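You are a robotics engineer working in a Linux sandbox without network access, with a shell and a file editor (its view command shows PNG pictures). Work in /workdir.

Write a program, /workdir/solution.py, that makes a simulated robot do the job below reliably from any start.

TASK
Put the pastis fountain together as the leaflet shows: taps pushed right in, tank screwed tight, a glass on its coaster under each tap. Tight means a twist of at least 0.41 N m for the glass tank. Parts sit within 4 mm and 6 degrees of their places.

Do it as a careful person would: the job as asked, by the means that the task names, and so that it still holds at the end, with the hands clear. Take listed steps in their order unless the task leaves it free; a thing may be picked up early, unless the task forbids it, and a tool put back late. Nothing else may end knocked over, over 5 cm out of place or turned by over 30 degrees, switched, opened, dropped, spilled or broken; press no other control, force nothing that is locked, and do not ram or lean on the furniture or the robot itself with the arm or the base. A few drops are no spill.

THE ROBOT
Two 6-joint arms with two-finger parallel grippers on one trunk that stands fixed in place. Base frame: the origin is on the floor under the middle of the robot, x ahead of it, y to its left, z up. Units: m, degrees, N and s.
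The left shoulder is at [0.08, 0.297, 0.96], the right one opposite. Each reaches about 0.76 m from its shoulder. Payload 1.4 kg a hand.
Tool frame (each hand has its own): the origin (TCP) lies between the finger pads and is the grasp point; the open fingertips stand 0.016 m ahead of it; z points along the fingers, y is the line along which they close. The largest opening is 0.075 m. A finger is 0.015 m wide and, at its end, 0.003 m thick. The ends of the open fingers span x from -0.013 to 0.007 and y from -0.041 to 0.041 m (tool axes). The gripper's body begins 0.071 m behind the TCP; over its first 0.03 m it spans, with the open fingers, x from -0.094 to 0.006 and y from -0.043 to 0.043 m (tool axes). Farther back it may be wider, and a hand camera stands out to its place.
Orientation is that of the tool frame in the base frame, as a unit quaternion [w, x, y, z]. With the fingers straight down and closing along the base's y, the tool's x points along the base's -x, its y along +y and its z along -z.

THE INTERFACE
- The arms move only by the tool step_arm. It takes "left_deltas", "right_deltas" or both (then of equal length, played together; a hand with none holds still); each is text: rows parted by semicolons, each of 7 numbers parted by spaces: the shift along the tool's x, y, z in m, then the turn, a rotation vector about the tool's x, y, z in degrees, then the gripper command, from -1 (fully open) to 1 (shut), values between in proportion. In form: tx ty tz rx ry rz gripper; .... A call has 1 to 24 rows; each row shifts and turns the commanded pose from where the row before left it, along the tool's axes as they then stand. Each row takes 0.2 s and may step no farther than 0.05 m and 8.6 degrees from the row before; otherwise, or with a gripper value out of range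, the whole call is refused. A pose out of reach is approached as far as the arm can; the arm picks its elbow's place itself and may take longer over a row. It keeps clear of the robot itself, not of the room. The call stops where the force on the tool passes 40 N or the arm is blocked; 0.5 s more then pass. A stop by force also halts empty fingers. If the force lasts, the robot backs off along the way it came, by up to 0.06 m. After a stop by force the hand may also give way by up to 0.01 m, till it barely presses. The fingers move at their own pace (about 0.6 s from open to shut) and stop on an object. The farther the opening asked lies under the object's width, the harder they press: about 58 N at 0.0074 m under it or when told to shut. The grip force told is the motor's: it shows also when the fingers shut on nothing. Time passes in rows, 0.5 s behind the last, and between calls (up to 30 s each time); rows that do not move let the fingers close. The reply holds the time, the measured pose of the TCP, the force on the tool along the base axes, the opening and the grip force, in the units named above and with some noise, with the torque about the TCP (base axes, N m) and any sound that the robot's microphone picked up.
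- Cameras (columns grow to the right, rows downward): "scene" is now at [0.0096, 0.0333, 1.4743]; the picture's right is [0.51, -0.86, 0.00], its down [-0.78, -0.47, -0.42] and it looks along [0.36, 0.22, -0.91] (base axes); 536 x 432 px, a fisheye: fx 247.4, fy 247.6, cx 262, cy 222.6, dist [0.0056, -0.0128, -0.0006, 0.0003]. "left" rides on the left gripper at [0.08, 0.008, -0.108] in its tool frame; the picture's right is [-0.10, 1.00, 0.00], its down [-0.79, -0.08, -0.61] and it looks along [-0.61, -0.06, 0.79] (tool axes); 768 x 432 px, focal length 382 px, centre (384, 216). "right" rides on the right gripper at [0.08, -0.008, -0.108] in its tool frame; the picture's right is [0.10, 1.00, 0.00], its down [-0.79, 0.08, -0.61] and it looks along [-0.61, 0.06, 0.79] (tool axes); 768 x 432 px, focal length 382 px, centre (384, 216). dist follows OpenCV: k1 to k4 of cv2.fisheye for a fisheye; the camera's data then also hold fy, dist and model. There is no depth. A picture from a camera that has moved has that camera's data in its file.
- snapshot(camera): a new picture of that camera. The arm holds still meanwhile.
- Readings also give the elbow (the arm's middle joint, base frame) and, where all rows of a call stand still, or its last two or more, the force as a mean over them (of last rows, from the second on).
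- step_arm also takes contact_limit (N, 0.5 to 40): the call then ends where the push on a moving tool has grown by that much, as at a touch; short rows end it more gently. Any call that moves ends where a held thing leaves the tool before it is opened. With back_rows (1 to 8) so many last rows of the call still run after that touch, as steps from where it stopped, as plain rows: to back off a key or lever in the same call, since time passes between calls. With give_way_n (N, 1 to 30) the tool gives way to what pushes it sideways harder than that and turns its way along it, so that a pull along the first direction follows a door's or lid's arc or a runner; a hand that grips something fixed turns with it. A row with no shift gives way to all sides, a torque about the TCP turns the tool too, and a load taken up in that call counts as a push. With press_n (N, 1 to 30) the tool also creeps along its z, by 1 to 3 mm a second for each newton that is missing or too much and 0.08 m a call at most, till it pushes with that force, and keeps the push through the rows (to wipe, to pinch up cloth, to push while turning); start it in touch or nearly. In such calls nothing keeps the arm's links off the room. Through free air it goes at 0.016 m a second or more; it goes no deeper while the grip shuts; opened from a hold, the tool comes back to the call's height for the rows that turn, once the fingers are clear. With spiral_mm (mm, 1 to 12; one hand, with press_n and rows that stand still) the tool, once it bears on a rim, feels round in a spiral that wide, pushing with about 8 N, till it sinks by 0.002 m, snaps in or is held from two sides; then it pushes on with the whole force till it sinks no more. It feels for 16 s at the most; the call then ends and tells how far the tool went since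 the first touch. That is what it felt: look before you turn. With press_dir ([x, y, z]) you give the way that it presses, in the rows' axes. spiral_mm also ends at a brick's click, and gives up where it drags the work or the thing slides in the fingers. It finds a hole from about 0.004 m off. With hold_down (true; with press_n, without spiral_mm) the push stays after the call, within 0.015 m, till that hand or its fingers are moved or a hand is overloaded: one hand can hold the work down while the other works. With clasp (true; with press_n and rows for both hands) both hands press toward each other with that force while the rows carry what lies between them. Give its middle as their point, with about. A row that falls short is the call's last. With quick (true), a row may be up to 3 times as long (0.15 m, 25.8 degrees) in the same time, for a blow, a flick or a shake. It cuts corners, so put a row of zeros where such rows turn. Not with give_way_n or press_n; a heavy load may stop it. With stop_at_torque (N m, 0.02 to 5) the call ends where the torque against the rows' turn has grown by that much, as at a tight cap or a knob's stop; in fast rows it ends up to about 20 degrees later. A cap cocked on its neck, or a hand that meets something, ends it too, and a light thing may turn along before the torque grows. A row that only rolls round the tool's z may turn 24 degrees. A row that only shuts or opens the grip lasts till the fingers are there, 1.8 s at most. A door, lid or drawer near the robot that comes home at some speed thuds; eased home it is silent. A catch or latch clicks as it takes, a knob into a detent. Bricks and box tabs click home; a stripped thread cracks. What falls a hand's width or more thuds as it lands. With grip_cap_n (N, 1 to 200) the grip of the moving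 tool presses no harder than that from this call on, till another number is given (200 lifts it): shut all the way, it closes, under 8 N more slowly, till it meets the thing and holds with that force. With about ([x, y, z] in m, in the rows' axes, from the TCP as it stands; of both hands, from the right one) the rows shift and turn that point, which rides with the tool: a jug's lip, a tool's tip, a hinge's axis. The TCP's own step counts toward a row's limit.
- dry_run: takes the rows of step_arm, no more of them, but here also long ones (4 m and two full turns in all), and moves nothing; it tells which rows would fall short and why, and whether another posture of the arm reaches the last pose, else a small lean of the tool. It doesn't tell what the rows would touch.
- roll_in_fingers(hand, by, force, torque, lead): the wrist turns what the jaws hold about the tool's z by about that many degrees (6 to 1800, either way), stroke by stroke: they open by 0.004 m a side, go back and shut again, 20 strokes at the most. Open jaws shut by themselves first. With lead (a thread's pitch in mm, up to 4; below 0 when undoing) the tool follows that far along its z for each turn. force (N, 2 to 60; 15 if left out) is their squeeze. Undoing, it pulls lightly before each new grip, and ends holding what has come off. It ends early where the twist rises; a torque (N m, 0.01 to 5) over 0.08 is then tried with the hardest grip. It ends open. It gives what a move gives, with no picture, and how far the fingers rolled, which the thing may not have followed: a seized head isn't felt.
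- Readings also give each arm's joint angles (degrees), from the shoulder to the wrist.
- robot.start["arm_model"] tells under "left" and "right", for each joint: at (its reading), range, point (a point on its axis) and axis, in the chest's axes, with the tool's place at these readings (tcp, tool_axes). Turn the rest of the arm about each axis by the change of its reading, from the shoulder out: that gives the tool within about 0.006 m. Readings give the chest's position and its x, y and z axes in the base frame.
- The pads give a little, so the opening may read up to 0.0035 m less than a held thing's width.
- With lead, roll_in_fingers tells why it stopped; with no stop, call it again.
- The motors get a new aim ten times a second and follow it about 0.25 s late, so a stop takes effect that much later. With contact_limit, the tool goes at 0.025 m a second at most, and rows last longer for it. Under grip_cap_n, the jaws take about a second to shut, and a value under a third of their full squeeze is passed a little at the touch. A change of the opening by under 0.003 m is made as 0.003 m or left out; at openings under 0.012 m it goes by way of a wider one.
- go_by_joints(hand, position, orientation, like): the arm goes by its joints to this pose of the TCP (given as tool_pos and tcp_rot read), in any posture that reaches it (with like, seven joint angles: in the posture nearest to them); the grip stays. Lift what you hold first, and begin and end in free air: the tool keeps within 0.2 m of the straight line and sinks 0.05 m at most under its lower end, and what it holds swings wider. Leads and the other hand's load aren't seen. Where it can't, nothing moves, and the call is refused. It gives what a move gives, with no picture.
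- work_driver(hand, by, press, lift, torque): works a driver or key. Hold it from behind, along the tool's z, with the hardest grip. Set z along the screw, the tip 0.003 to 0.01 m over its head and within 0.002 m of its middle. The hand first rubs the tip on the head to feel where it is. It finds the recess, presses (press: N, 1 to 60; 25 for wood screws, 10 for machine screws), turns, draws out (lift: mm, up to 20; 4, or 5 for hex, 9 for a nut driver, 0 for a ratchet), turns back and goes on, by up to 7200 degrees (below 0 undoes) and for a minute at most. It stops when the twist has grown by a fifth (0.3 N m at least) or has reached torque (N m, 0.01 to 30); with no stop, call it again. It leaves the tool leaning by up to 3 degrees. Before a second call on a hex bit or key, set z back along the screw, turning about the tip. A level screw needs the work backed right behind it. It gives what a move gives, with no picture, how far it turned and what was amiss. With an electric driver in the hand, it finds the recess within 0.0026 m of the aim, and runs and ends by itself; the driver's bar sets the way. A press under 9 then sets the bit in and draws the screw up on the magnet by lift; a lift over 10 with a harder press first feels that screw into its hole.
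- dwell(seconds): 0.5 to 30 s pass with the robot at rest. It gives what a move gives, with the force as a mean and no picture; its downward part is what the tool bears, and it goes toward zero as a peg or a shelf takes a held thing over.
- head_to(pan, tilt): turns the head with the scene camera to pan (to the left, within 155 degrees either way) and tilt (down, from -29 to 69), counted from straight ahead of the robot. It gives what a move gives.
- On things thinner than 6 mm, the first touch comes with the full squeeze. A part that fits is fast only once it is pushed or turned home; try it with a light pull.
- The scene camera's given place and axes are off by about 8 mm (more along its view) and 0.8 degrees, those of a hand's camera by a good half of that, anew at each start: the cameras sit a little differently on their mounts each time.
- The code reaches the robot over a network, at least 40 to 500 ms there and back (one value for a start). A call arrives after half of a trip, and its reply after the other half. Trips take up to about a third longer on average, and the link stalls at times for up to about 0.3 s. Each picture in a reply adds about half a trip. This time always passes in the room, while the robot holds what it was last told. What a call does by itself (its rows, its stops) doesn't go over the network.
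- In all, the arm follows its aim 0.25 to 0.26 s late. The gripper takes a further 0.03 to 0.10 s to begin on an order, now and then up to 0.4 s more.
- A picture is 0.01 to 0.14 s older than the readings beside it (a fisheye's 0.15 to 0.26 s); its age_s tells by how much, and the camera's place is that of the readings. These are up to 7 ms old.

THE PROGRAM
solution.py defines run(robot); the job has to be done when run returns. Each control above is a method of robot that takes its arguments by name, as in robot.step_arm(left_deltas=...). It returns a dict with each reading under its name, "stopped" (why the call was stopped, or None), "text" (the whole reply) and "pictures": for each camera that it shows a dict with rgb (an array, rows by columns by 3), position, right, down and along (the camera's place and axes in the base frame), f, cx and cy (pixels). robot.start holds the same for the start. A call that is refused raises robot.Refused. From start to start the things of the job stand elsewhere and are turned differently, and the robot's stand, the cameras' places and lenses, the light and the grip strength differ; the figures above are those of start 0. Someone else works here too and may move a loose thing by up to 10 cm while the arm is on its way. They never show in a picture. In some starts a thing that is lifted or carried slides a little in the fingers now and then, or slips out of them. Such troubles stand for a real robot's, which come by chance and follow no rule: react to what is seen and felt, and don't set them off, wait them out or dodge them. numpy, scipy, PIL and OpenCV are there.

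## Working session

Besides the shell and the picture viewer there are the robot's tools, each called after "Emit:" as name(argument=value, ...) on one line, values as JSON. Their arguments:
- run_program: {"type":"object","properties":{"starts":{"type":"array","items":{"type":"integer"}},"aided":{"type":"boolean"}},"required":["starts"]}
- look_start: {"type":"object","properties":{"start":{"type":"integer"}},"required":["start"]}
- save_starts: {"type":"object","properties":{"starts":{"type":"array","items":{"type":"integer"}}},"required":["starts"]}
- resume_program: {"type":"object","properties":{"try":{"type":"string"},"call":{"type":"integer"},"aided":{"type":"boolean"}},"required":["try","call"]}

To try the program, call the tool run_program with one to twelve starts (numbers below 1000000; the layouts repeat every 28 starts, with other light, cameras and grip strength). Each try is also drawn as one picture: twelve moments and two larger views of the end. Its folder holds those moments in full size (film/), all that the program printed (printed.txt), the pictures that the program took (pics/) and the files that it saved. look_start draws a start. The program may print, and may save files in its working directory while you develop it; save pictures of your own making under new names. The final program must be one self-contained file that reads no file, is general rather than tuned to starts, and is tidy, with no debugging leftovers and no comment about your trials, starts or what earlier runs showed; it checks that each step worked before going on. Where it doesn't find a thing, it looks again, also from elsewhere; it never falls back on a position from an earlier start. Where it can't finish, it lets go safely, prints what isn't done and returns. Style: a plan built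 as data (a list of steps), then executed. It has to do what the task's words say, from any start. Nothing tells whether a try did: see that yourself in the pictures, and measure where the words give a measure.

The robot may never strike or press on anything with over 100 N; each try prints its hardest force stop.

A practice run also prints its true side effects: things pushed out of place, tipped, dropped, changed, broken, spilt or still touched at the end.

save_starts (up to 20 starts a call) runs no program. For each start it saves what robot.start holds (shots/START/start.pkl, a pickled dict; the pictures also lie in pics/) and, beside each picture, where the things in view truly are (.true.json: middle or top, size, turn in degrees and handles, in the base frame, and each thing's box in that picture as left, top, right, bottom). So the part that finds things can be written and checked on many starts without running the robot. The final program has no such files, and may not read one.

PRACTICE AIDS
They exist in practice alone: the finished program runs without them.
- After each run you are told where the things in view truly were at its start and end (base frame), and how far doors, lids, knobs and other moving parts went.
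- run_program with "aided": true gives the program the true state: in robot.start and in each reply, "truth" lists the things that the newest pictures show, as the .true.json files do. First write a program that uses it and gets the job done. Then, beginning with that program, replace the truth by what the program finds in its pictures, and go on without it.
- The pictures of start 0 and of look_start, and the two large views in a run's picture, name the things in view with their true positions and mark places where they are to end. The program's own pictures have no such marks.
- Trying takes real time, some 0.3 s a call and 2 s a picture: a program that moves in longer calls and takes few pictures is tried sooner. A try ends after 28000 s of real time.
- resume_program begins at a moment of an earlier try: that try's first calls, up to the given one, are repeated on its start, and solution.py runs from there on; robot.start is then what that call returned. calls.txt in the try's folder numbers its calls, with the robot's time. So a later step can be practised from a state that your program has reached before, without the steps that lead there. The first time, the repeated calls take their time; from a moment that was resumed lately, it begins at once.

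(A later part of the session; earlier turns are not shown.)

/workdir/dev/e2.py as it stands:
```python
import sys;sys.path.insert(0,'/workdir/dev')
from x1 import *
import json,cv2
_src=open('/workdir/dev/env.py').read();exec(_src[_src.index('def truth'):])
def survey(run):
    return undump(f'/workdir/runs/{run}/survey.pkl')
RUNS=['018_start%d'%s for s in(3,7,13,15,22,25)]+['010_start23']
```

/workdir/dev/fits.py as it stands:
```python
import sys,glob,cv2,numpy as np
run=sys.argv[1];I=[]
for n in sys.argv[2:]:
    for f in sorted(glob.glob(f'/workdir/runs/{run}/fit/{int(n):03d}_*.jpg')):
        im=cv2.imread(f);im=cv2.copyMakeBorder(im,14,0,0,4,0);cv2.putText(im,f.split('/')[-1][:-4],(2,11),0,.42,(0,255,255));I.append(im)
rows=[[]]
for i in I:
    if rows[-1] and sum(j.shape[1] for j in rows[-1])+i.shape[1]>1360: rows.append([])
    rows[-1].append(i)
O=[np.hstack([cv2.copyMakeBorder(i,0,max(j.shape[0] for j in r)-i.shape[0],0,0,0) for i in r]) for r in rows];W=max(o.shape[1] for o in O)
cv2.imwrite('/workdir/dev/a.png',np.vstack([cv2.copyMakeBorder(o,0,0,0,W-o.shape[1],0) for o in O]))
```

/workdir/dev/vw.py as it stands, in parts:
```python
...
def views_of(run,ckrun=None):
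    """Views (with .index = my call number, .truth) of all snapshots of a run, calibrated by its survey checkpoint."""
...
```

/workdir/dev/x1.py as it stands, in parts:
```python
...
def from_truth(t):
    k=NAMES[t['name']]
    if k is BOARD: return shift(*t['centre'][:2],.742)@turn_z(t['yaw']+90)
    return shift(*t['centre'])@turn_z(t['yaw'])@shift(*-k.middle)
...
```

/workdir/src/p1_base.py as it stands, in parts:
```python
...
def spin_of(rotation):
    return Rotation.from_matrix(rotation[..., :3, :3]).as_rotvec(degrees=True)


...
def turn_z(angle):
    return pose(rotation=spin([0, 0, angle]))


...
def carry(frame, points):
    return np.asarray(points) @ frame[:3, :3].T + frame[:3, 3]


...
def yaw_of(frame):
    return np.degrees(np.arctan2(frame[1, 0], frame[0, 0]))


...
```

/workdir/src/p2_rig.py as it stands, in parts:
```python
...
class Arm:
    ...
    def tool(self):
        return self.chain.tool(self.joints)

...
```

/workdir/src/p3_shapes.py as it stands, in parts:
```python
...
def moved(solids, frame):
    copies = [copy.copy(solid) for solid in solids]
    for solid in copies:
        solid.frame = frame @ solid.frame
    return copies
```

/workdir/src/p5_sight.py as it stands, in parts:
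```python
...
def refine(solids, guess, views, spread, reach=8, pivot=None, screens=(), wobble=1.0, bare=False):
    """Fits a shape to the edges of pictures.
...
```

```bash
cd /workdir; cat dev/x1.py dev/env.py dev/vw.py dev/fake.py
```

```text
from harness import *
globals().update({k:v for k,v in sol.__dict__.items() if not k.startswith('__')})
NAMES={'fountain foot':FOOT,'blue coaster':COASTER,'pastis glass':GLASS,'tap block':BLOCK,'little tap':TAP,'rubber seal':SEAL,'ice sieve':SIEVE,'fountain lid':LID,'glass tank':TANK,'yellow parts board':BOARD}
WANTED=[FOOT,COASTER,COASTER,GLASS,GLASS,BLOCK,TAP,TAP,SEAL,TANK,SIEVE,LID]
def from_truth(t):
    k=NAMES[t['name']]
    if k is BOARD: return shift(*t['centre'][:2],.742)@turn_z(t['yaw']+90)
    return shift(*t['centre'])@turn_z(t['yaw'])@shift(*-k.middle)
def setup(r):
    st=restore(r)
    if st: return st
    rig=Rig(r);views=[];T={}
    rig.line(rig.arms['right'],mirrored('right',*PARKED),.03)
    for h,a in rig.arms.items():
        for s in SURVEY:
            rig.line(a,mirrored(h,*s),.03);views.append(rig.picture(a));views[-1].index=r.n
            for t in [t for t in r.truth or [] if t['name'] in NAMES]: T[(t['name'],tuple(t['centre']))]=t
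        rig.line(a,mirrored(h,*PARKED),.03)
    places=calibrate(views,{h:fit_mount([v for v in views if v.arm.hand==h]) for h in HANDS})
    dump((views,list(T.values()),places),'survey.pkl')
    room=Room(rig.arms)
    for t in T.values():
        k=NAMES[t['name']];th=Thing(k,from_truth(t),bool(k.stand));U=sorted([v for v in views if v.sees(np.array([t['centre']]))[0]],key=lambda v:np.linalg.norm(v.eye-t['centre']))[:8]
        f=refine(th.shape,th.place,U if k is not BOARD else views[::2],[.004]*3+[1+t['tilt']/2]*2+[1],14 if t['tilt'] else 10,wobble=.5);print(k.name,len(U),'%.2f'%f.support,(f.place-th.place)[:3,3]*1000,'tilt %.1f'%tilt_of(f.place));th.place=f.place
        if k is BOARD: room.board=th
        else: room.things.append(th)
    checkpoint(r,(rig,room),'survey');return rig,room
def helpers(rig,room):
    def go(a,M,skip=()):
        s=rig.follow(a,room.way(a,a.chain.solve(M),skip))
        if s: print('STOP',s)
    def err(a,M): return np.r_[(a.tool-M)[:3,3]*1000,spin_of(a.tool@inverse(M))]
    def show(a,tag,M=None): print(rig.robot.n,tag,'p',a.tool[:3,3]*1000 if M is None else err(a,M),'lag',a.lag,'F',a.force,'T',a.torque,'w %.1f %.0fN'%(a.width*1000,a.squeeze),rig.reply.get('stopped') or '',rig.reply.get('sound') or '')
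    def get(k,i=0): return sorted([t for t in room.things if t.kind is k],key=lambda t:t.place[0,3])[i]
    def tru(k):
        for t in rig.robot.truth or []:
            if NAMES.get(t['name']) is k: print('   truth',k.name,t['centre'],t['yaw'],t['tilt'])
    return go,err,show,get,tru
def wrapped(f):
    def run(robot):
        r=Logged(robot)
        try: f(r)
        except Exception: traceback.print_exc(file=sys.stdout)
        finally: r.save()
    return run
def skills(rig,room):
    go,err,show,get,tru=helpers(rig,room);r=rig.robot;IM=[]
    def pic(a):
        v=rig.picture(a);v.index=r.n;return v
    def refit(t,v,spread=(.003,.003,.0015,1,1,2),screens=(),reach=12):
        f=refine(t.shape,t.place,[v],spread,reach,screens=screens);print('  refit',t.kind.name,'%.2f'%f.support,f.points,(f.place-t.place)[:3,3]*1000,spin_of(f.place@inverse(t.place)),'sd',np.sqrt(np.diag(f.covariance))*[1e3,1e3,1e3,1,1,1]);t.place=f.place
    def rehold(a,v,g):
        t=a.load;f=refine(t.kind.solids,v.tool@t.hold,[v],[.0015,.0004,.0015,1.5,4,2],10,pivot=v.tool@g.pad);h=inverse(v.tool)@f.place
        print('  rehold',t.kind.name,'%.2f'%f.support,f.points,(h-t.hold)[:3,3]*1000,spin_of(h@inverse(t.hold)),'sd',np.sqrt(np.diag(f.covariance))*[1e3,1e3,1e3,1,1,1]);t.hold=h;t.place=f.place
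    def take(a,t,g,H,lift=.03):
        rig.fingers(a,g.opening);go(a,t.place@H@shift(z=-.04));refit(t,pic(a));G=t.place@H
        rig.line(a,G);rig.settle(a,G,.0008);show(a,'at grip',G);rig.fingers(a,0,g.force);show(a,'shut',G)
        t.hold=inverse(a.tool)@t.place;a.load=t
        if t.on_stand: t.on_stand=False
        rig.line(a,shift(z=lift)@G,.012);show(a,'lifted',shift(z=lift)@G);rehold(a,pic(a),g)
    def drop(a,g,back=.03):
        t=a.load;t.place=a.tool@t.hold;t.hold=None;a.load=None;rig.send({a:[a.joints+a.sag]});rig.fingers(a,g.opening);rig.line(a,a.tool@shift(z=-back))
    def push(a,F,point=None,rows=3):
        q=a.joints.copy();lag=a.lag;want=a.sag+a.bearing(q)+a.lead_for(q,F,point=point);rig.send({a:[q+lag+(want-lag)*(i+1)/rows for i in range(rows)]})
    def park(a): go(a,mirrored(a.hand,*PARKED))
    return pic,refit,rehold,take,drop,push,park
import sys,glob,pickle,os,time;sys.path.insert(0,'/workdir/dev')
for _f in sorted(glob.glob('/workdir/src/p*.py')): exec(compile(open(_f).read(),_f,'exec'))
if 'View' not in globals(): exec(open('/workdir/dev/tmpview.py').read())
np.set_printoptions(precision=2,suppress=True,linewidth=170)
from plot import panel,sheet
def load(run):
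    L=pickle.load(open(f'/workdir/runs/{run}/log.pkl','rb'));arms={h:Arm(h,L[0][2]) for h in HANDS};V=[];tr=None
    for i,(n,k,r) in enumerate(L):
        if 'left_joint angles' in r:
            for a in arms.values(): a.read(r)
        for h,p in r['pictures'].items():
            if h in HANDS and i:
                v=View(arms[h],p);v.index=i;v.truth=r.get('truth');v.other=(arms[OTHER[h]].joints.copy(),arms[OTHER[h]].width);v.given=given_camera(p);V.append(v)
    return L,arms,V
def recam(V):
    for v in V: v.camera=v.arm.chain.tool(v.joints)@v.arm.mount
def grid(im,x0,y0,w,h,s,step=20):
    o=cv2.resize(im[y0:y0+h,x0:x0+w],None,fx=s,fy=s,interpolation=cv2.INTER_CUBIC)
    for x in range(-(-x0//step)*step,x0+w,step):
        X=int((x-x0+.5)*s);cv2.line(o,(X,0),(X,6),(0,255,255));cv2.putText(o,str(x),(X-10,18),0,.35,(0,255,255))
        for y in range(-(-y0//step)*step,y0+h,step): cv2.circle(o,(X,int((y-y0+.5)*s)),1,(0,255,255),-1)
    for y in range(-(-y0//step)*step,y0+h,step): cv2.putText(o,str(y),(0,int((y-y0+.5)*s)+4),0,.35,(0,255,255))
    return o
def loadcal(run,cal=None):
    L,arms,V=load(run)
    for h,c in pickle.load(open(f'/workdir/runs/{cal or run}/cal.pkl','rb')).items(): arms[h].chain.offsets,arms[h].chain.base,arms[h].mount=c[:3]
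    recam(V);return L,arms,V

import json
def truth(s):
    T={}
    for f in glob.glob(f'/workdir/shots/{s%28}/pics/*.true.json'):
        for t in json.load(open(f))['things']: T[(t['name'],tuple(t['centre']))]=t
    return list(T.values())
def savecal(run,arms,V):
    pickle.dump({h:(a.chain.offsets,a.chain.base,a.mount) for h,a in arms.items()},open(f'/workdir/runs/{run}/cal.pkl','wb'))
    pickle.dump({v.index:v.camera for v in V},open(f'/workdir/runs/{run}/cams.pkl','wb'))
def usecams(run,V):
    C=pickle.load(open(f'/workdir/runs/{run}/cams.pkl','rb'))
    for v in V: v.camera=C.get(v.index,v.camera)
def tile(ims,W=1500,out='a'):
    rows=[[]]
    for i in ims:
        if rows[-1] and sum(j.shape[1] for j in rows[-1])+i.shape[1]>W: rows.append([])
        rows[-1].append(i)
    o_=[]
    for r in rows:
        h=max(i.shape[0] for i in r);o=np.hstack([cv2.copyMakeBorder(i,0,h-i.shape[0],0,0,0) for i in r]);o_.append(cv2.copyMakeBorder(o,0,0,0,max(0,W-o.shape[1]),0)[:,:W])
    cv2.imwrite(f'/workdir/dev/{out}.png',np.vstack(o_))
def draw(v,solids,place,s=4,pad=14,screens=(),bare=False,plain=False,size=None,col=(0,255,0),more=()):
    P,D=outline(solids,carry(inverse(place),v.eye));P=carry(place,P)
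    P=P[v.frames(v.project(P)) if bare else v.sees(P,screens)]
    if len(P)<3: return np.zeros((20,20,3),np.uint8)
    p=v.project(P);lo=np.maximum(p.min(0)-pad,0).astype(int);hi=np.minimum(p.max(0)+pad,[768,432]).astype(int)
    if size: s=size/(hi-lo).max()
    im=cv2.resize(v.rgb[lo[1]:hi[1],lo[0]:hi[0],::-1],None,fx=s,fy=s,interpolation=cv2.INTER_CUBIC);im=(255*(im/255.)**.8).astype(np.uint8)
    if not plain:
        for q in (p-lo+.5)*s-.5: cv2.circle(im,tuple((q*16).astype(int).tolist()),16 if s>2.5 else 8,col,-1,cv2.LINE_AA,4)
        for so,pl in more:
            P=carry(pl,outline(so,carry(inverse(pl),v.eye))[0]);P=P[v.sees(P,moved(solids,place))]
            for q in (v.project(P)-lo+.5)*s-.5: cv2.circle(im,tuple((q*16).astype(int).tolist()),8,(255,0,255),-1,cv2.LINE_AA,4)
    im=im[::-1,::-1].copy();cv2.putText(im,str(getattr(v,'index','')),(3,12),0,.4,(0,255,255));return im
from e2 import *
_g=open('/workdir/dev/geo.py').read();exec(_g[_g.index('from scipy'):])
def views_of(run,ckrun=None):
    """Views (with .index = my call number, .truth) of all snapshots of a run, calibrated by its survey checkpoint."""
    L=pickle.load(open(f'/workdir/runs/{run}/log.pkl','rb'));st=None;base=0
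    for i,(n,k,r) in enumerate(L):
        f='/workdir/dev/ck/'+key(r)+'.pkl'
        if 'left_joint angles' in r and os.path.exists(f): base,st=undump(f);base-=i;break
    rig=st[0];files=sorted(glob.glob(f'/workdir/runs/{run}/pics/*_left.png')+glob.glob(f'/workdir/runs/{run}/pics/*_right.png'),key=lambda f:int(os.path.basename(f).split('_')[0]))
    snaps=[i for i,l in enumerate(L) if l[0]=='snapshot'];files=files[-len(snaps):];V=[]
    for a in rig.arms.values(): a.load=None
    for i,(n,k,r) in enumerate(L):
        if 'left_joint angles' in r:
            for a in rig.arms.values(): a.read(r)
        if n=='snapshot':
            f=files[snaps.index(i)];assert k['camera'] in f
            v=View(rig.arms[k['camera']],{**r['pictures'][k['camera']],'rgb':cv2.imread(f)[...,::-1]});v.index=i+base;v.truth=[t for t in r.get('truth') or [] if t['name'] in NAMES];V.append(v)
    return V
class D(dict): __getattr__=dict.__getitem__
def true_things(v): return [Thing(NAMES[t['name']],from_truth(t)) for t in v.truth if NAMES[t['name']] is not BOARD]
"""Kinematic dry run of the planner on the 28 layouts."""
from plan28 import *
t0=time.time()
class FakeRig(Rig):
    def __init__(s,start): s.arms={h:Arm(h,start) for h in HANDS};s.rows=0
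    def send(s,arm,aims,**o): s.rows+=len(aims)
    def put(s,arm,q):
        arm.joints=np.array(q);arm.aim=arm.told.tool(arm.joints)
        if arm.load: arm.load.place=arm.tool@arm.load.hold
    def follow(s,arm,postures,push=None):
        if leeway(np.array(postures)).min()<0: s.notes.append('LIMIT')
        s.rows+=len(postures);s.put(arm,postures[-1])
        if arm.load and len(postures)>6 and push is None: s.top=max(s.top,(arm.chain.tool(np.array(postures))@arm.load.hold)[:,2,3].max())
    def settle(s,arm,goal,*a,**k): s.put(arm,arm.chain.solve(goal))
    def press(s,*a,**k): pass
    def fingers(s,arm,opening,force=200): arm.opening=opening;arm.width=opening or s.want
    def picture(s,arm): return arm.view
class Fake(Job):
    def __init__(s,n,jitter=0):
        st=pickle.load(open(f'/workdir/shots/{n%28}/start.pkl','rb'));s.rig=FakeRig(st);s.plan=leaflet();s.room=Room(s.rig.arms);s.parts={};s.done=[];s.out=[];s.rig.notes=[];s.rig.top=0
        for h,a in s.rig.arms.items(): s.rig.put(a,a.chain.solve(mirrored(h,*PARKED)));a.view=View(a,st['pictures'][h])
        L,B=layout(n%28);s.room.board=B;s.room.things=[Thing(k,p,bool(k.stand)) for k,p in L]+[Thing(k,B@p) for k,p in FITTINGS]
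        for k,p in ((BLOCK,shift(-.1,.27)),(SIEVE,shift(0,-.39)),(LID,shift(-.12,-.39)),(TANK,shift(.0,.4)),(SEAL,shift(-.115,.36,.01))):
            if not any(t.kind is k for t in s.room.things): s.room.things.append(Thing(k,B@p,bool(k.stand)))
        if sum(t.kind is GLASS for t in s.room.things)<2: s.room.things.append(Thing(GLASS,B@shift(0.0,.21)))
        for t in s.room.things:
            if t.kind.mass and not t.on_stand: t.place[2,3]=.742
        s.first=[(t.kind,t.place) for t in s.room.things]
    def survey(s,*a): pass
    def recover(s,t): raise t
    def refit(s,*a,**k): pass
    def shove(s,*a,**k): pass
    def refit_load(s,*a,**k): pass
    def check(s,step,v): s.parts[step].place=s.seat(step)
    def take(s,hold,w):
        s.rig.want=hold.grip.width;s.out.append('%s%s%d'%(hold.thing.kind.name[:2],hold.arm.hand[0].upper(),hold.grip.leans[np.argmin([abs(t[2,2]-hold.tool[2,2])+abs(t[2,0]-hold.tool[2,0]) for t in hold.grip.tools])])+('' if hold.grip is GRIPS[hold.thing.kind][0] else "/%d"%GRIPS[hold.thing.kind].index(hold.grip)));super().take(hold,w)
    def tighten(s,arm,step,grip): t=arm.unload();t.place=s.seat(step)
    def perform(s,step):
        s.step=step;step.action(s,step);s.done.append(step)
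        if step.kind is FOOT: p=s.parts[step].place;s.out.append('(%.2f %.2f %d top%.0f oh%.0f %.0fs)'%(p[0,3],p[1,3],yaw_of(p),(s.rig.top-.742)*1000*(s.rig.top>0),1000*overhang(s.room,FOOT,p[None])[0],time.time()-t0))
if __name__=='__main__':
    for n in eval(sys.argv[1]):
        j=Fake(n);t0=time.time()
        try: j.run();r=''
        except Trouble as e: r='FAIL %s: %s'%(j.step.name,e)
        print(n,'%.0fs'%(time.time()-t0),j.rig.rows,' '.join(j.out),set(j.rig.notes) or '',r,flush=True)
```

```bash
cd /workdir && python3 dev/lg.py 027_start115 ; python3 dev/lg.py 027_start115 222 395
```

```text
   63 surveyed lid 2 | block 3 | foot 1 | seal 3 | sieve 2 | coaster 2 | glass 3 | coaster 1 | tank 3 | tap 1 | tap 1 | glass 2
63 foot: foot L g0 l20
   84 foot at [0.407 0.030] -89
85 first coaster: coaster L g0 l10 tilt23 -0/1 -1/1
111 second coaster: coaster L g0 l0 tilt25 0/1 -0/1
138 first glass: glass R g0 l30 0/0 0/1
162 second glass: glass L g0 l30 1/2 1/2 1/1 2/1
200 tap block: block L g0 l20 -0/0 -0/0
222 first tap: tap R g0 l28 18/3 18/4 18/3 18/3 18/4 18/5
   327 TROUBLE Trouble('the tap does not go into its seat') ['perform', 'plug', 'fit', 'insert']
329 first tap: 1/1 0/1
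350 second tap: tap R g2 l36 1/6
   390 TROUBLE Trouble('the tap does not show in the hand') ['perform', 'plug', 'fit', 'insert', 'look', 'refit_load']
393 second tap:
   393 TROUBLE Trouble('the tap cannot be put in its place as it is held') ['perform', 'plug', 'fit', 'turn_for', 'best_turn']
394 second tap:
   394 TROUBLE Trouble('the tap cannot be put in its place as it is held') ['perform', 'plug', 'fit', 'turn_for', 'best_turn']
395 second tap:
   395 TROUBLE Trouble('the tap cannot be put in its place as it is held') ['perform', 'plug', 'fit', 'turn_for', 'best_turn']
Traceback (most recent call last):
  File "/workdir/dev/live.py", line 116, in go
    else: job.run()
          ~~~~~~~^^
  File "/workdir/src/p9_job.py", line 415, in run
    raise Trouble("gave up")
sol.Trouble: gave up

222 STEP first tap clock 394 real 706 | take tap right grip 0 lean 28 [0.403 -0.261 0.771] tilt 1
226 tap 0.49 n396 [3.8 0.9 -0.2] [0.1 0.1 0.2]
228 tap 0.50 n408 [-1.6 -0.5 -1.4] [-0.1 0.3 -0.1]
229 settle 0 [0.2 0 1.0] [0.1 0.1 -0.3]
230 shut w 4.9 52N
232 held tap 0.52 n265 [0.7 0.2 0] [0.2 0.4 0.4]
234 held tap 0.51 n262 [0.1 0 -0.1] [0 0.1 0.2] | block 0.67 n315 [-0.2 2.6 -2.2] [-0.1 -0.2 0.2]
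244 settle 9 [0.8 1.4 1.7] [-0.1 0.2 0.2]
245 held tap 0.51 n261 [0.2 0 -0.1] [-0.1 0 -0.1] | block 0.67 n313 [0 -0.3 0.3] [-0.1 -0.4 -0.1]
247 settle 2 [-0.5 -0.2 0.4] [-0.6 0.8 0.2]
248 held tap 0.51 n261 [0 0 0] [0 0 0] | block 0.69 n314 [-0.1 -0.1 0] [0 -0.3 0.1]
255 held tap 0.49 n261 [0.4 0 -0.2] [-0.5 0.2 -0.1] | block 0.65 n307 [-0.4 0 0.2] [-0.1 -0.3 -0.2] | out 17.8 aside 3.0 turn 3.3 true [2.0 -17.8 -0.4] tilt 3/0
256 settle 0 [-0.1 0.6 0.2] [-0.1 0.2 -0.1]
257 held tap 0.51 n260 [-0.1 0 0] [0.2 -0.2 0.1] | block 0.65 n298 [2.0 -1.3 -0.1] [0 -0.2 -0.3]
258 settle 1 [-0.5 0.8 0.4] [-0.1 -0.1 0.1]
259 held tap 0.52 n261 [-0.2 0 0.1] [0 -0.1 0] | block 0.66 n308 [0.2 -0.2 -0.3] [-0.1 -0.3 0.1]
260 settle 1 [0.4 0.3 0.8] [0.1 -0.1 -0.1]
261 held tap 0.52 n261 [-0.2 0 0.1] [0.1 0 0] | block 0.68 n312 [-0.2 0 -0.1] [0 -0.2 0.2]
268 held tap 0.49 n252 [0.3 0 -0.2] [-0.2 0.1 0] | block 0.66 n309 [-1.9 1.9 0.6] [0 -0.3 0] | out 18.1 aside 3.6 turn 3.1 true [3.0 -17.8 -1.4] tilt 3/0
269 settle 0 [-0.4 -0.2 0.3] [0.1 0.1 0]
270 held tap 0.50 n261 [0.2 0 -0.1] [0 0.1 -0.3] | block 0.66 n299 [2.2 -1.6 -0.3] [0 -0.3 -0.3]
271 settle 1 [0.4 0.9 0.7] [0.1 -0.2 -0.1]
272 held tap 0.52 n261 [-0.3 0 0.2] [0.1 -0.2 0.2] | block 0.67 n309 [-0.1 -0.1 -0.4] [0 -0.3 0.3]
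273 settle 1 [0.1 1.5 -0.1] [0.3 -0.1 -0.3]
274 held tap 0.52 n261 [-0.1 0 0] [0 0 0] | block 0.68 n309 [0 -0.1 0.9] [-0.2 -0.4 -0.4]
281 held tap 0.50 n253 [0.3 0 -0.2] [-0.1 0.1 0] | block 0.66 n307 [-1.6 1.1 -0.5] [0 -0.3 0.4] | out 17.8 aside 3.2 turn 3.1 true [3.0 -16.8 -0.4] tilt 3/0
282 settle 0 [0.2 -0.1 0.1] [-0.1 0 0.2]
283 held tap 0.50 n262 [-0.1 0 0.1] [0.1 0.1 0] | block 0.67 n303 [1.4 -1.0 0.2] [0.1 -0.3 -0.1]
286 settle 3 [0.1 0 0.6] [0 0 -0.1]
287 held tap 0.51 n261 [-0.3 0 0.2] [0.1 -0.2 0] | block 0.68 n319 [-0.8 1.0 -0.4] [0.1 -0.3 0.1]
288 settle 1 [-0.2 0.4 0.5] [0.1 -0.1 -0.1]
289 held tap 0.51 n261 [-0.1 0 0] [0 0 0] | block 0.68 n314 [-0.7 1.0 0] [0 -0.3 0]
296 held tap 0.50 n261 [0.5 0 -0.3] [-0.4 0.2 -0.1] | block 0.65 n304 [-0.5 -0.3 0.3] [-0.1 -0.3 -0.2] | out 17.8 aside 3.4 turn 3.3 true [1.0 -16.8 -2.4] tilt 3/0
299 settle 2 [-0.8 -0.2 -0.6] [-0.1 0.1 0.1]
300 held tap 0.50 n260 [-0.2 0 0.1] [0.2 -0.1 0] | block 0.68 n299 [2.0 -1.2 -0.1] [0 -0.3 0]
301 settle 1 [-0.3 0 0.1] [0.2 -0.3 -0.1]
302 held tap 0.52 n261 [-0.3 0 0.2] [0.1 0 0.1] | block 0.66 n309 [0.3 -0.3 -0.3] [0 -0.3 0]
309 held tap 0.50 n253 [0.3 0 -0.2] [-0.3 0.1 -0.1] | block 0.65 n308 [-2.2 1.8 0.6] [0 -0.3 0.3] | out 17.8 aside 3.5 turn 3.0 true [3.0 -16.8 -1.4] tilt 3/0
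312 settle 2 [-0.4 0.2 0.8] [-0.2 0.2 0.1]
313 held tap 0.49 n260 [0.1 0 -0.1] [0.1 -0.1 -0.1] | block 0.66 n300 [1.6 -1.4 -0.6] [-0.2 -0.3 -0.4]
316 settle 3 [-0.6 0.5 0.4] [0.2 0.1 0.1]
317 held tap 0.51 n261 [-0.4 0 0.2] [0.1 0 0.2] | block 0.67 n306 [0.5 -0.2 0.3] [0.1 -0.2 0.1]
318 settle 1 [0 -1.0 -0.4] [0 0 -0.1]
319 held tap 0.51 n261 [-0.1 0 0.1] [0 0 0] | block 0.67 n315 [0.1 -0.2 -0.4] [-0.1 -0.2 -0.1]
326 held tap 0.50 n254 [0.4 0 -0.3] [-0.3 0.1 -0.2] | block 0.64 n310 [-2.3 1.9 0.7] [0 -0.4 0.2] | out 18.2 aside 4.8 turn 3.4 true [2.0 -17.8 -3.4] tilt 3/0
327 TROUBLE Trouble('the tap does not go into its seat') ['perform', 'plug', 'fit', 'insert']
329 STEP first tap clock 538 real 1005
331 held tap 0.51 n262 [-0.6 0 0.4] [0.4 -0.1 0.2] | block 0.69 n313 [0.8 0.1 -0.5] [-0.1 -0.4 0.1]
338 settle 6 [-0.9 -0.7 -0.5] [-0.4 0.5 0.1]
339 held tap 0.52 n261 [0.3 0 -0.2] [0 0.1 -0.1] | block 0.66 n316 [-0.1 0 0.3] [0.1 -0.3 0.1]
346 held tap 0.53 n215 [-0.3 -0.1 0.2] [0.1 -0.5 -0.4] | block 0.63 n284 [-0.1 -0.6 0.1] [-0.1 -0.3 -0.7] | out 0.7 aside 1.4 turn 0.5 true [-1.0 0.3 -0.4] tilt 1/0
349 block 0.64 n275 [-0.3 -0.3 -0.1] [0 -0.2 -0.3] | tap 0.50 n254 [-0.4 -0.4 -1.2] [2.4 -0.3 -0.7] | out 0.5 aside 1.1 turn 2.5 true [-0.2 0.2 -1.4] tilt 2/0
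350 STEP second tap clock 568 real 1065 | take tap right grip 2 lean 36 [0.483 -0.260 0.770] tilt 1
353 tap 0.48 n422 [-0.1 -3.7 -0.1] [-0.7 0.2 -1.0]
355 tap 0.47 n426 [0.3 -0.2 -0.1] [-0.6 0.1 0]
357 settle 1 [-0.4 1.0 -0.6] [0 0.3 0]
358 shut w 25.0 52N
360 held tap 0.47 n245 [0.3 2.0 -0.4] [-0.7 -0.4 0.3]
363 held tap 0.45 n191 [-0.2 -1.2 0.4] [-2.5 -1.0 -0.2] | block 0.52 n135 [-1.6 0.5 1.7] [0.6 -0.4 0.1]
367 settle 3 [-0.6 0.9 -0.6] [0.1 0.1 0]
368 held tap 0.40 n141 [0.1 -0.3 0.2] [-2.2 0 2.0] | block 0.52 n163 [1.6 -0.7 -0.1] [0.8 -0.7 0.3]
375 settle 7 [0.8 0.1 -0.9] [-1.2 1.1 0.5]
376 held tap 0.42 n127 [0.1 -0.1 0] [-0.1 0.3 0.6] | block 0.53 n167 [0.2 -1.0 0] [0.6 -0.6 0]
383 held tap 0.46 n79 [0 1.8 -0.3] [-7.1 0.9 -0.3] | held tap 0.50 n89 [-0.6 1.8 -0.6] [-12.2 1.3 -1.1] | block 0.54 n177 [0.3 -0.2 -0.3] [0.9 -0.7 0.5] | out 1.4 aside 6.1 turn 12.0 true [1.0 3.8 1.6] tilt 4/0
389 settle 5 [0.6 -0.6 -0.6] [-0.1 0.1 -0.1]
390 held tap 00 n0 [0 0 0] [0 0 0] | TROUBLE Trouble('the tap does not show in the hand') ['perform', 'plug', 'fit', 'insert', 'look', 'refit_load']
393 STEP second tap clock 637 real 1159 | TROUBLE Trouble('the tap cannot be put in its place as it is held') ['perform', 'plug', 'fit', 'turn_for', 'best_turn']
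394 STEP second tap clock 638 real 1161 | TROUBLE Trouble('the tap cannot be put in its place as it is held') ['perform', 'plug', 'fit', 'turn_for', 'best_turn']
395 STEP second tap clock 639 real 1162 | TROUBLE Trouble('the tap cannot be put in its place as it is held') ['perform', 'plug', 'fit', 'turn_for', 'best_turn']
Traceback (most recent call last):
  File "/workdir/dev/live.py", line 116, in go
    else: job.run()
          ~~~~~~~^^
  File "/workdir/src/p9_job.py", line 415, in run
    raise Trouble("gave up")
sol.Trouble: gave up
```

```bash
cd /workdir && python3 dev/fits.py 027_start115 248 255 339 346 && cp dev/a.png dev/b.png && python3 dev/fits.py 027_start115 363 376 383
```

```text
(no output)
```

View /workdir/dev/b.png

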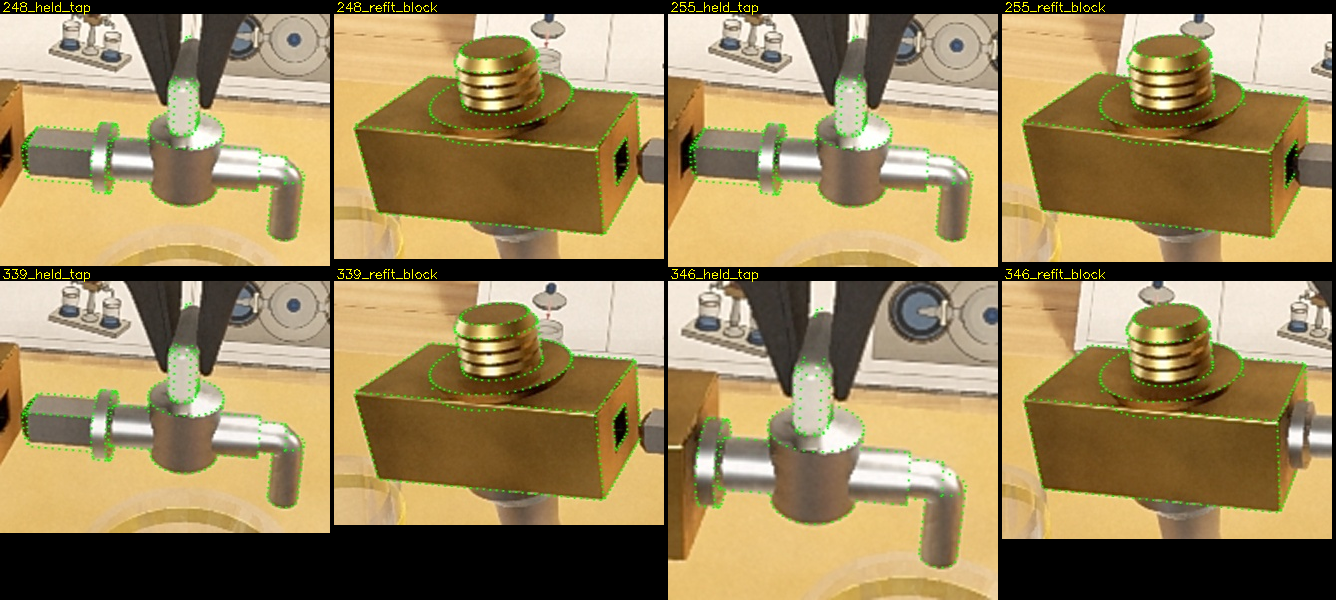

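View /workdir/dev/a.png

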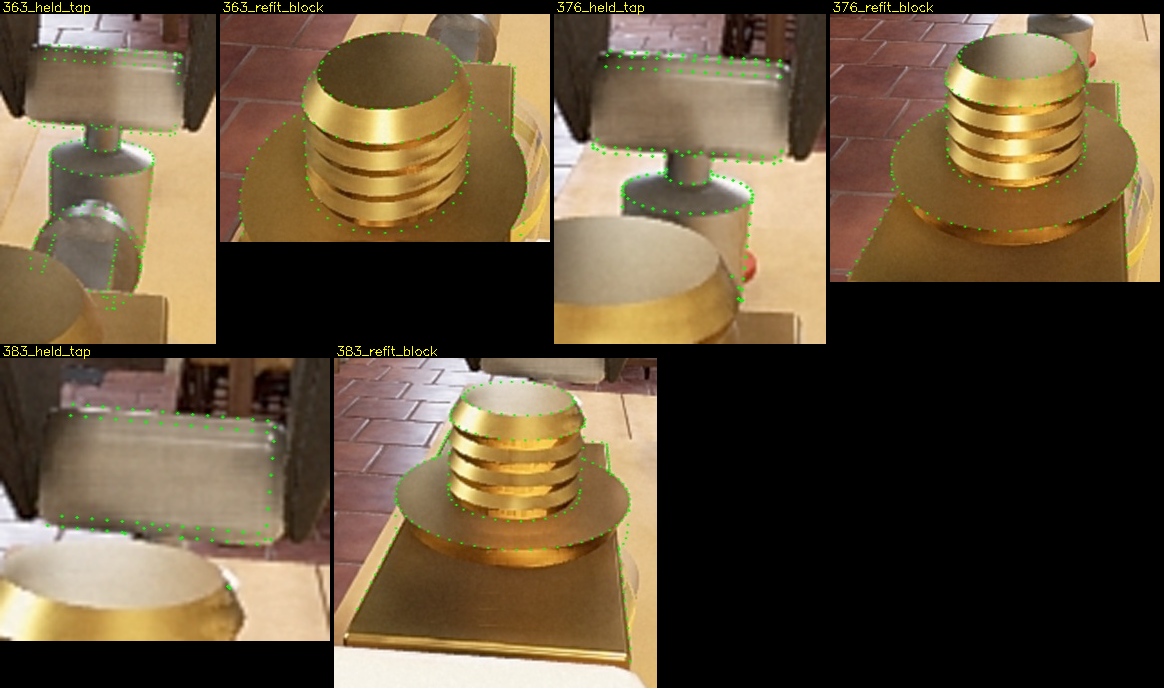

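```bash
cd /workdir/dev && cat > t16.py <<'E'
from vw import *
V=views_of('027_start115')
for v in V:
    if not 232<v.index<350: continue
    T={t['name']:t for t in sorted(v.truth,key=lambda t:-np.linalg.norm(np.array(t['centre'])-v.tool[:3,3]))}
    if 'tap block' not in T or 'little tap' not in T: continue
    b,t=T['tap block'],T['little tap']
    B,P=from_truth(b),from_truth(t)
    fb=refine(BLOCK.solids,B,[v],[.004]*3+[.5,.5,1],20,screens=moved(TAP.solids,P));ft=refine(TAP.solids,P,[v],[.004]*3+[2,2,2],20,screens=moved(BLOCK.solids,fb.place))
    def tip(B,P):
        q=carry(P,[-.017,0,0])-carry(B,[0,0,.012]);return q*1000
    mid=lambda B,P:(carry(P,TAP.middle)-carry(B,[0,0,.012]))*1000
    print(v.index,'true mid',mid(B,P),t['yaw'],t['tilt'],b['yaw'],'est mid',mid(fb.place,ft.place),'tip',tip(fb.place,ft.place),spin_of(ft.place@turn_z(90)),'%.1f'%yaw_of(fb.place))
E
python3 t16.py
```

```text
234 true mid [ -2. -82.   5.] -91.0 1 90.0 est mid [ -2.62 -81.87   6.2 ] tip [ -2.9  -49.63   0.8 ] [-0.09  0.42  0.44] 90.5
245 true mid [  2. -63.   7.] -90.0 1 90.0 est mid [  1.99 -63.47   7.3 ] tip [  1.57 -31.26   1.74] [-0.37  0.88  0.6 ] 90.3
248 true mid [  0. -65.   6.] -90.0 1 90.0 est mid [  0.49 -65.21   6.59] tip [  0.04 -33.04   0.81] [-0.77  1.25  0.59] 90.4
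255 true mid [  2. -61.   5.] -91.0 3 90.0 est mid [  3.12 -60.64   5.32] tip [  3.17 -28.77  -1.95] [-3.42  0.97 -0.29] 90.2
257 true mid [ -2. -63.   6.] -90.0 1 90.0 est mid [ -1.64 -63.34   6.53] tip [ -1.87 -31.1    1.09] [-0.17  0.67  0.3 ] 90.0
259 true mid [  0. -64.   6.] -90.0 1 90.0 est mid [ -0.56 -64.16   6.86] tip [ -0.72 -31.93   1.41] [-0.18  0.55  0.2 ] 90.1
261 true mid [  1. -65.   6.] -91.0 1 90.0 est mid [  0.91 -64.93   7.1 ] tip [  0.82 -32.68   1.76] [0.01 0.51 0.09] 90.3
268 true mid [  3. -61.   4.] -91.0 3 90.0 est mid [  3.55 -60.95   4.41] tip [  3.66 -29.05  -2.75] [-3.24  1.04 -0.41] 90.3
270 true mid [ -2. -63.   6.] -90.0 1 90.0 est mid [ -1.99 -63.8    6.2 ] tip [ -2.15 -31.56   0.81] [-0.07  0.8   0.16] 90.0
272 true mid [  0. -64.   6.] -91.0 1 90.0 est mid [  0.23 -64.27   6.88] tip [  0.13 -32.01   1.6 ] [0.11 0.33 0.12] 90.3
274 true mid [  1. -63.   4.] -91.0 1 90.0 est mid [  0.35 -63.67   4.55] tip [  0.29 -31.4   -0.65] [0.26 0.54 0.02] 89.9
281 true mid [  3. -60.   5.] -91.0 3 90.0 est mid [  3.48 -60.75   5.12] tip [  3.8  -28.83  -1.95] [-3.06  1.14 -0.8 ] 90.3
283 true mid [ -1. -64.   5.] -90.0 1 90.0 est mid [ -0.75 -64.24   5.84] tip [ -1.16 -32.     0.43] [-0.12  0.65  0.61] 90.2
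287 true mid [  1. -66.   6.] -91.0 1 90.0 est mid [  1.24 -66.23   6.88] tip [  1.16 -33.97   1.58] [0.1  0.52 0.06] 90.3
289 true mid [  1. -65.   6.] -91.0 1 90.0 est mid [  1.03 -65.82   6.4 ] tip [  0.83 -33.57   1.11] [0.1  0.53 0.27] 90.4
296 true mid [  1. -60.   3.] -91.0 3 90.0 est mid [  1.93 -60.71   3.64] tip [  2.06 -28.83  -3.59] [-3.37  1.36 -0.51] 90.1
300 true mid [ -2. -64.   5.] -90.0 1 90.0 est mid [ -2.29 -64.21   6.07] tip [ -2.51 -31.98   0.62] [-0.17  0.64  0.28] 90.1
302 true mid [  0. -64.   6.] -91.0 1 90.0 est mid [ -0.44 -64.88   6.71] tip [ -0.49 -32.63   1.39] [0.06 0.33 0.04] 90.1
309 true mid [  3. -60.   4.] -91.0 3 90.0 est mid [  3.62 -60.73   4.28] tip [  3.88 -28.8   -2.72] [-2.94  1.29 -0.7 ] 90.4
313 true mid [ -2. -63.   6.] -90.0 1 90.0 est mid [ -1.45 -63.63   7.  ] tip [ -1.74 -31.4    1.55] [-0.19  0.79  0.39] 90.1
317 true mid [ -1. -64.   5.] -90.0 1 90.0 est mid [ -1.42 -64.58   5.99] tip [ -1.66 -32.33   0.62] [-0.04  0.63  0.31] 90.2
319 true mid [  0. -65.   5.] -91.0 1 90.0 est mid [  0.08 -66.01   5.49] tip [ -0.03 -33.77   0.11] [-0.06  0.67  0.08] 90.1
326 true mid [  2. -61.   2.] -91.0 3 90.0 est mid [  2.87 -61.12   2.43] tip [  3.03 -29.24  -4.81] [-3.38  1.36 -0.55] 90.2
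331 true mid [  1. -77.   4.] -90.0 1 90.0 est mid [  0.48 -78.22   4.74] tip [  0.13 -45.92  -0.3 ] [0.54 0.64 0.51] 90.4
339 true mid [  0. -65.   4.] -90.0 1 90.0 est mid [  0.24 -65.95   5.17] tip [ -0.1  -33.76  -0.52] [-0.6   1.17  0.42] 90.5
346 true mid [ -1. -43.   5.] -90.0 1 90.0 est mid [ -1.15 -43.92   6.35] tip [ -1.29 -11.69   0.85] [-0.27  0.67  0.14] 89.8
349 true mid [ -1. -43.   4.] -90.0 2 89.0 est mid [ -0.83 -43.93   4.87] tip [ -0.59 -11.5    0.76] [ 2.19  0.58 -0.51] 89.3
```

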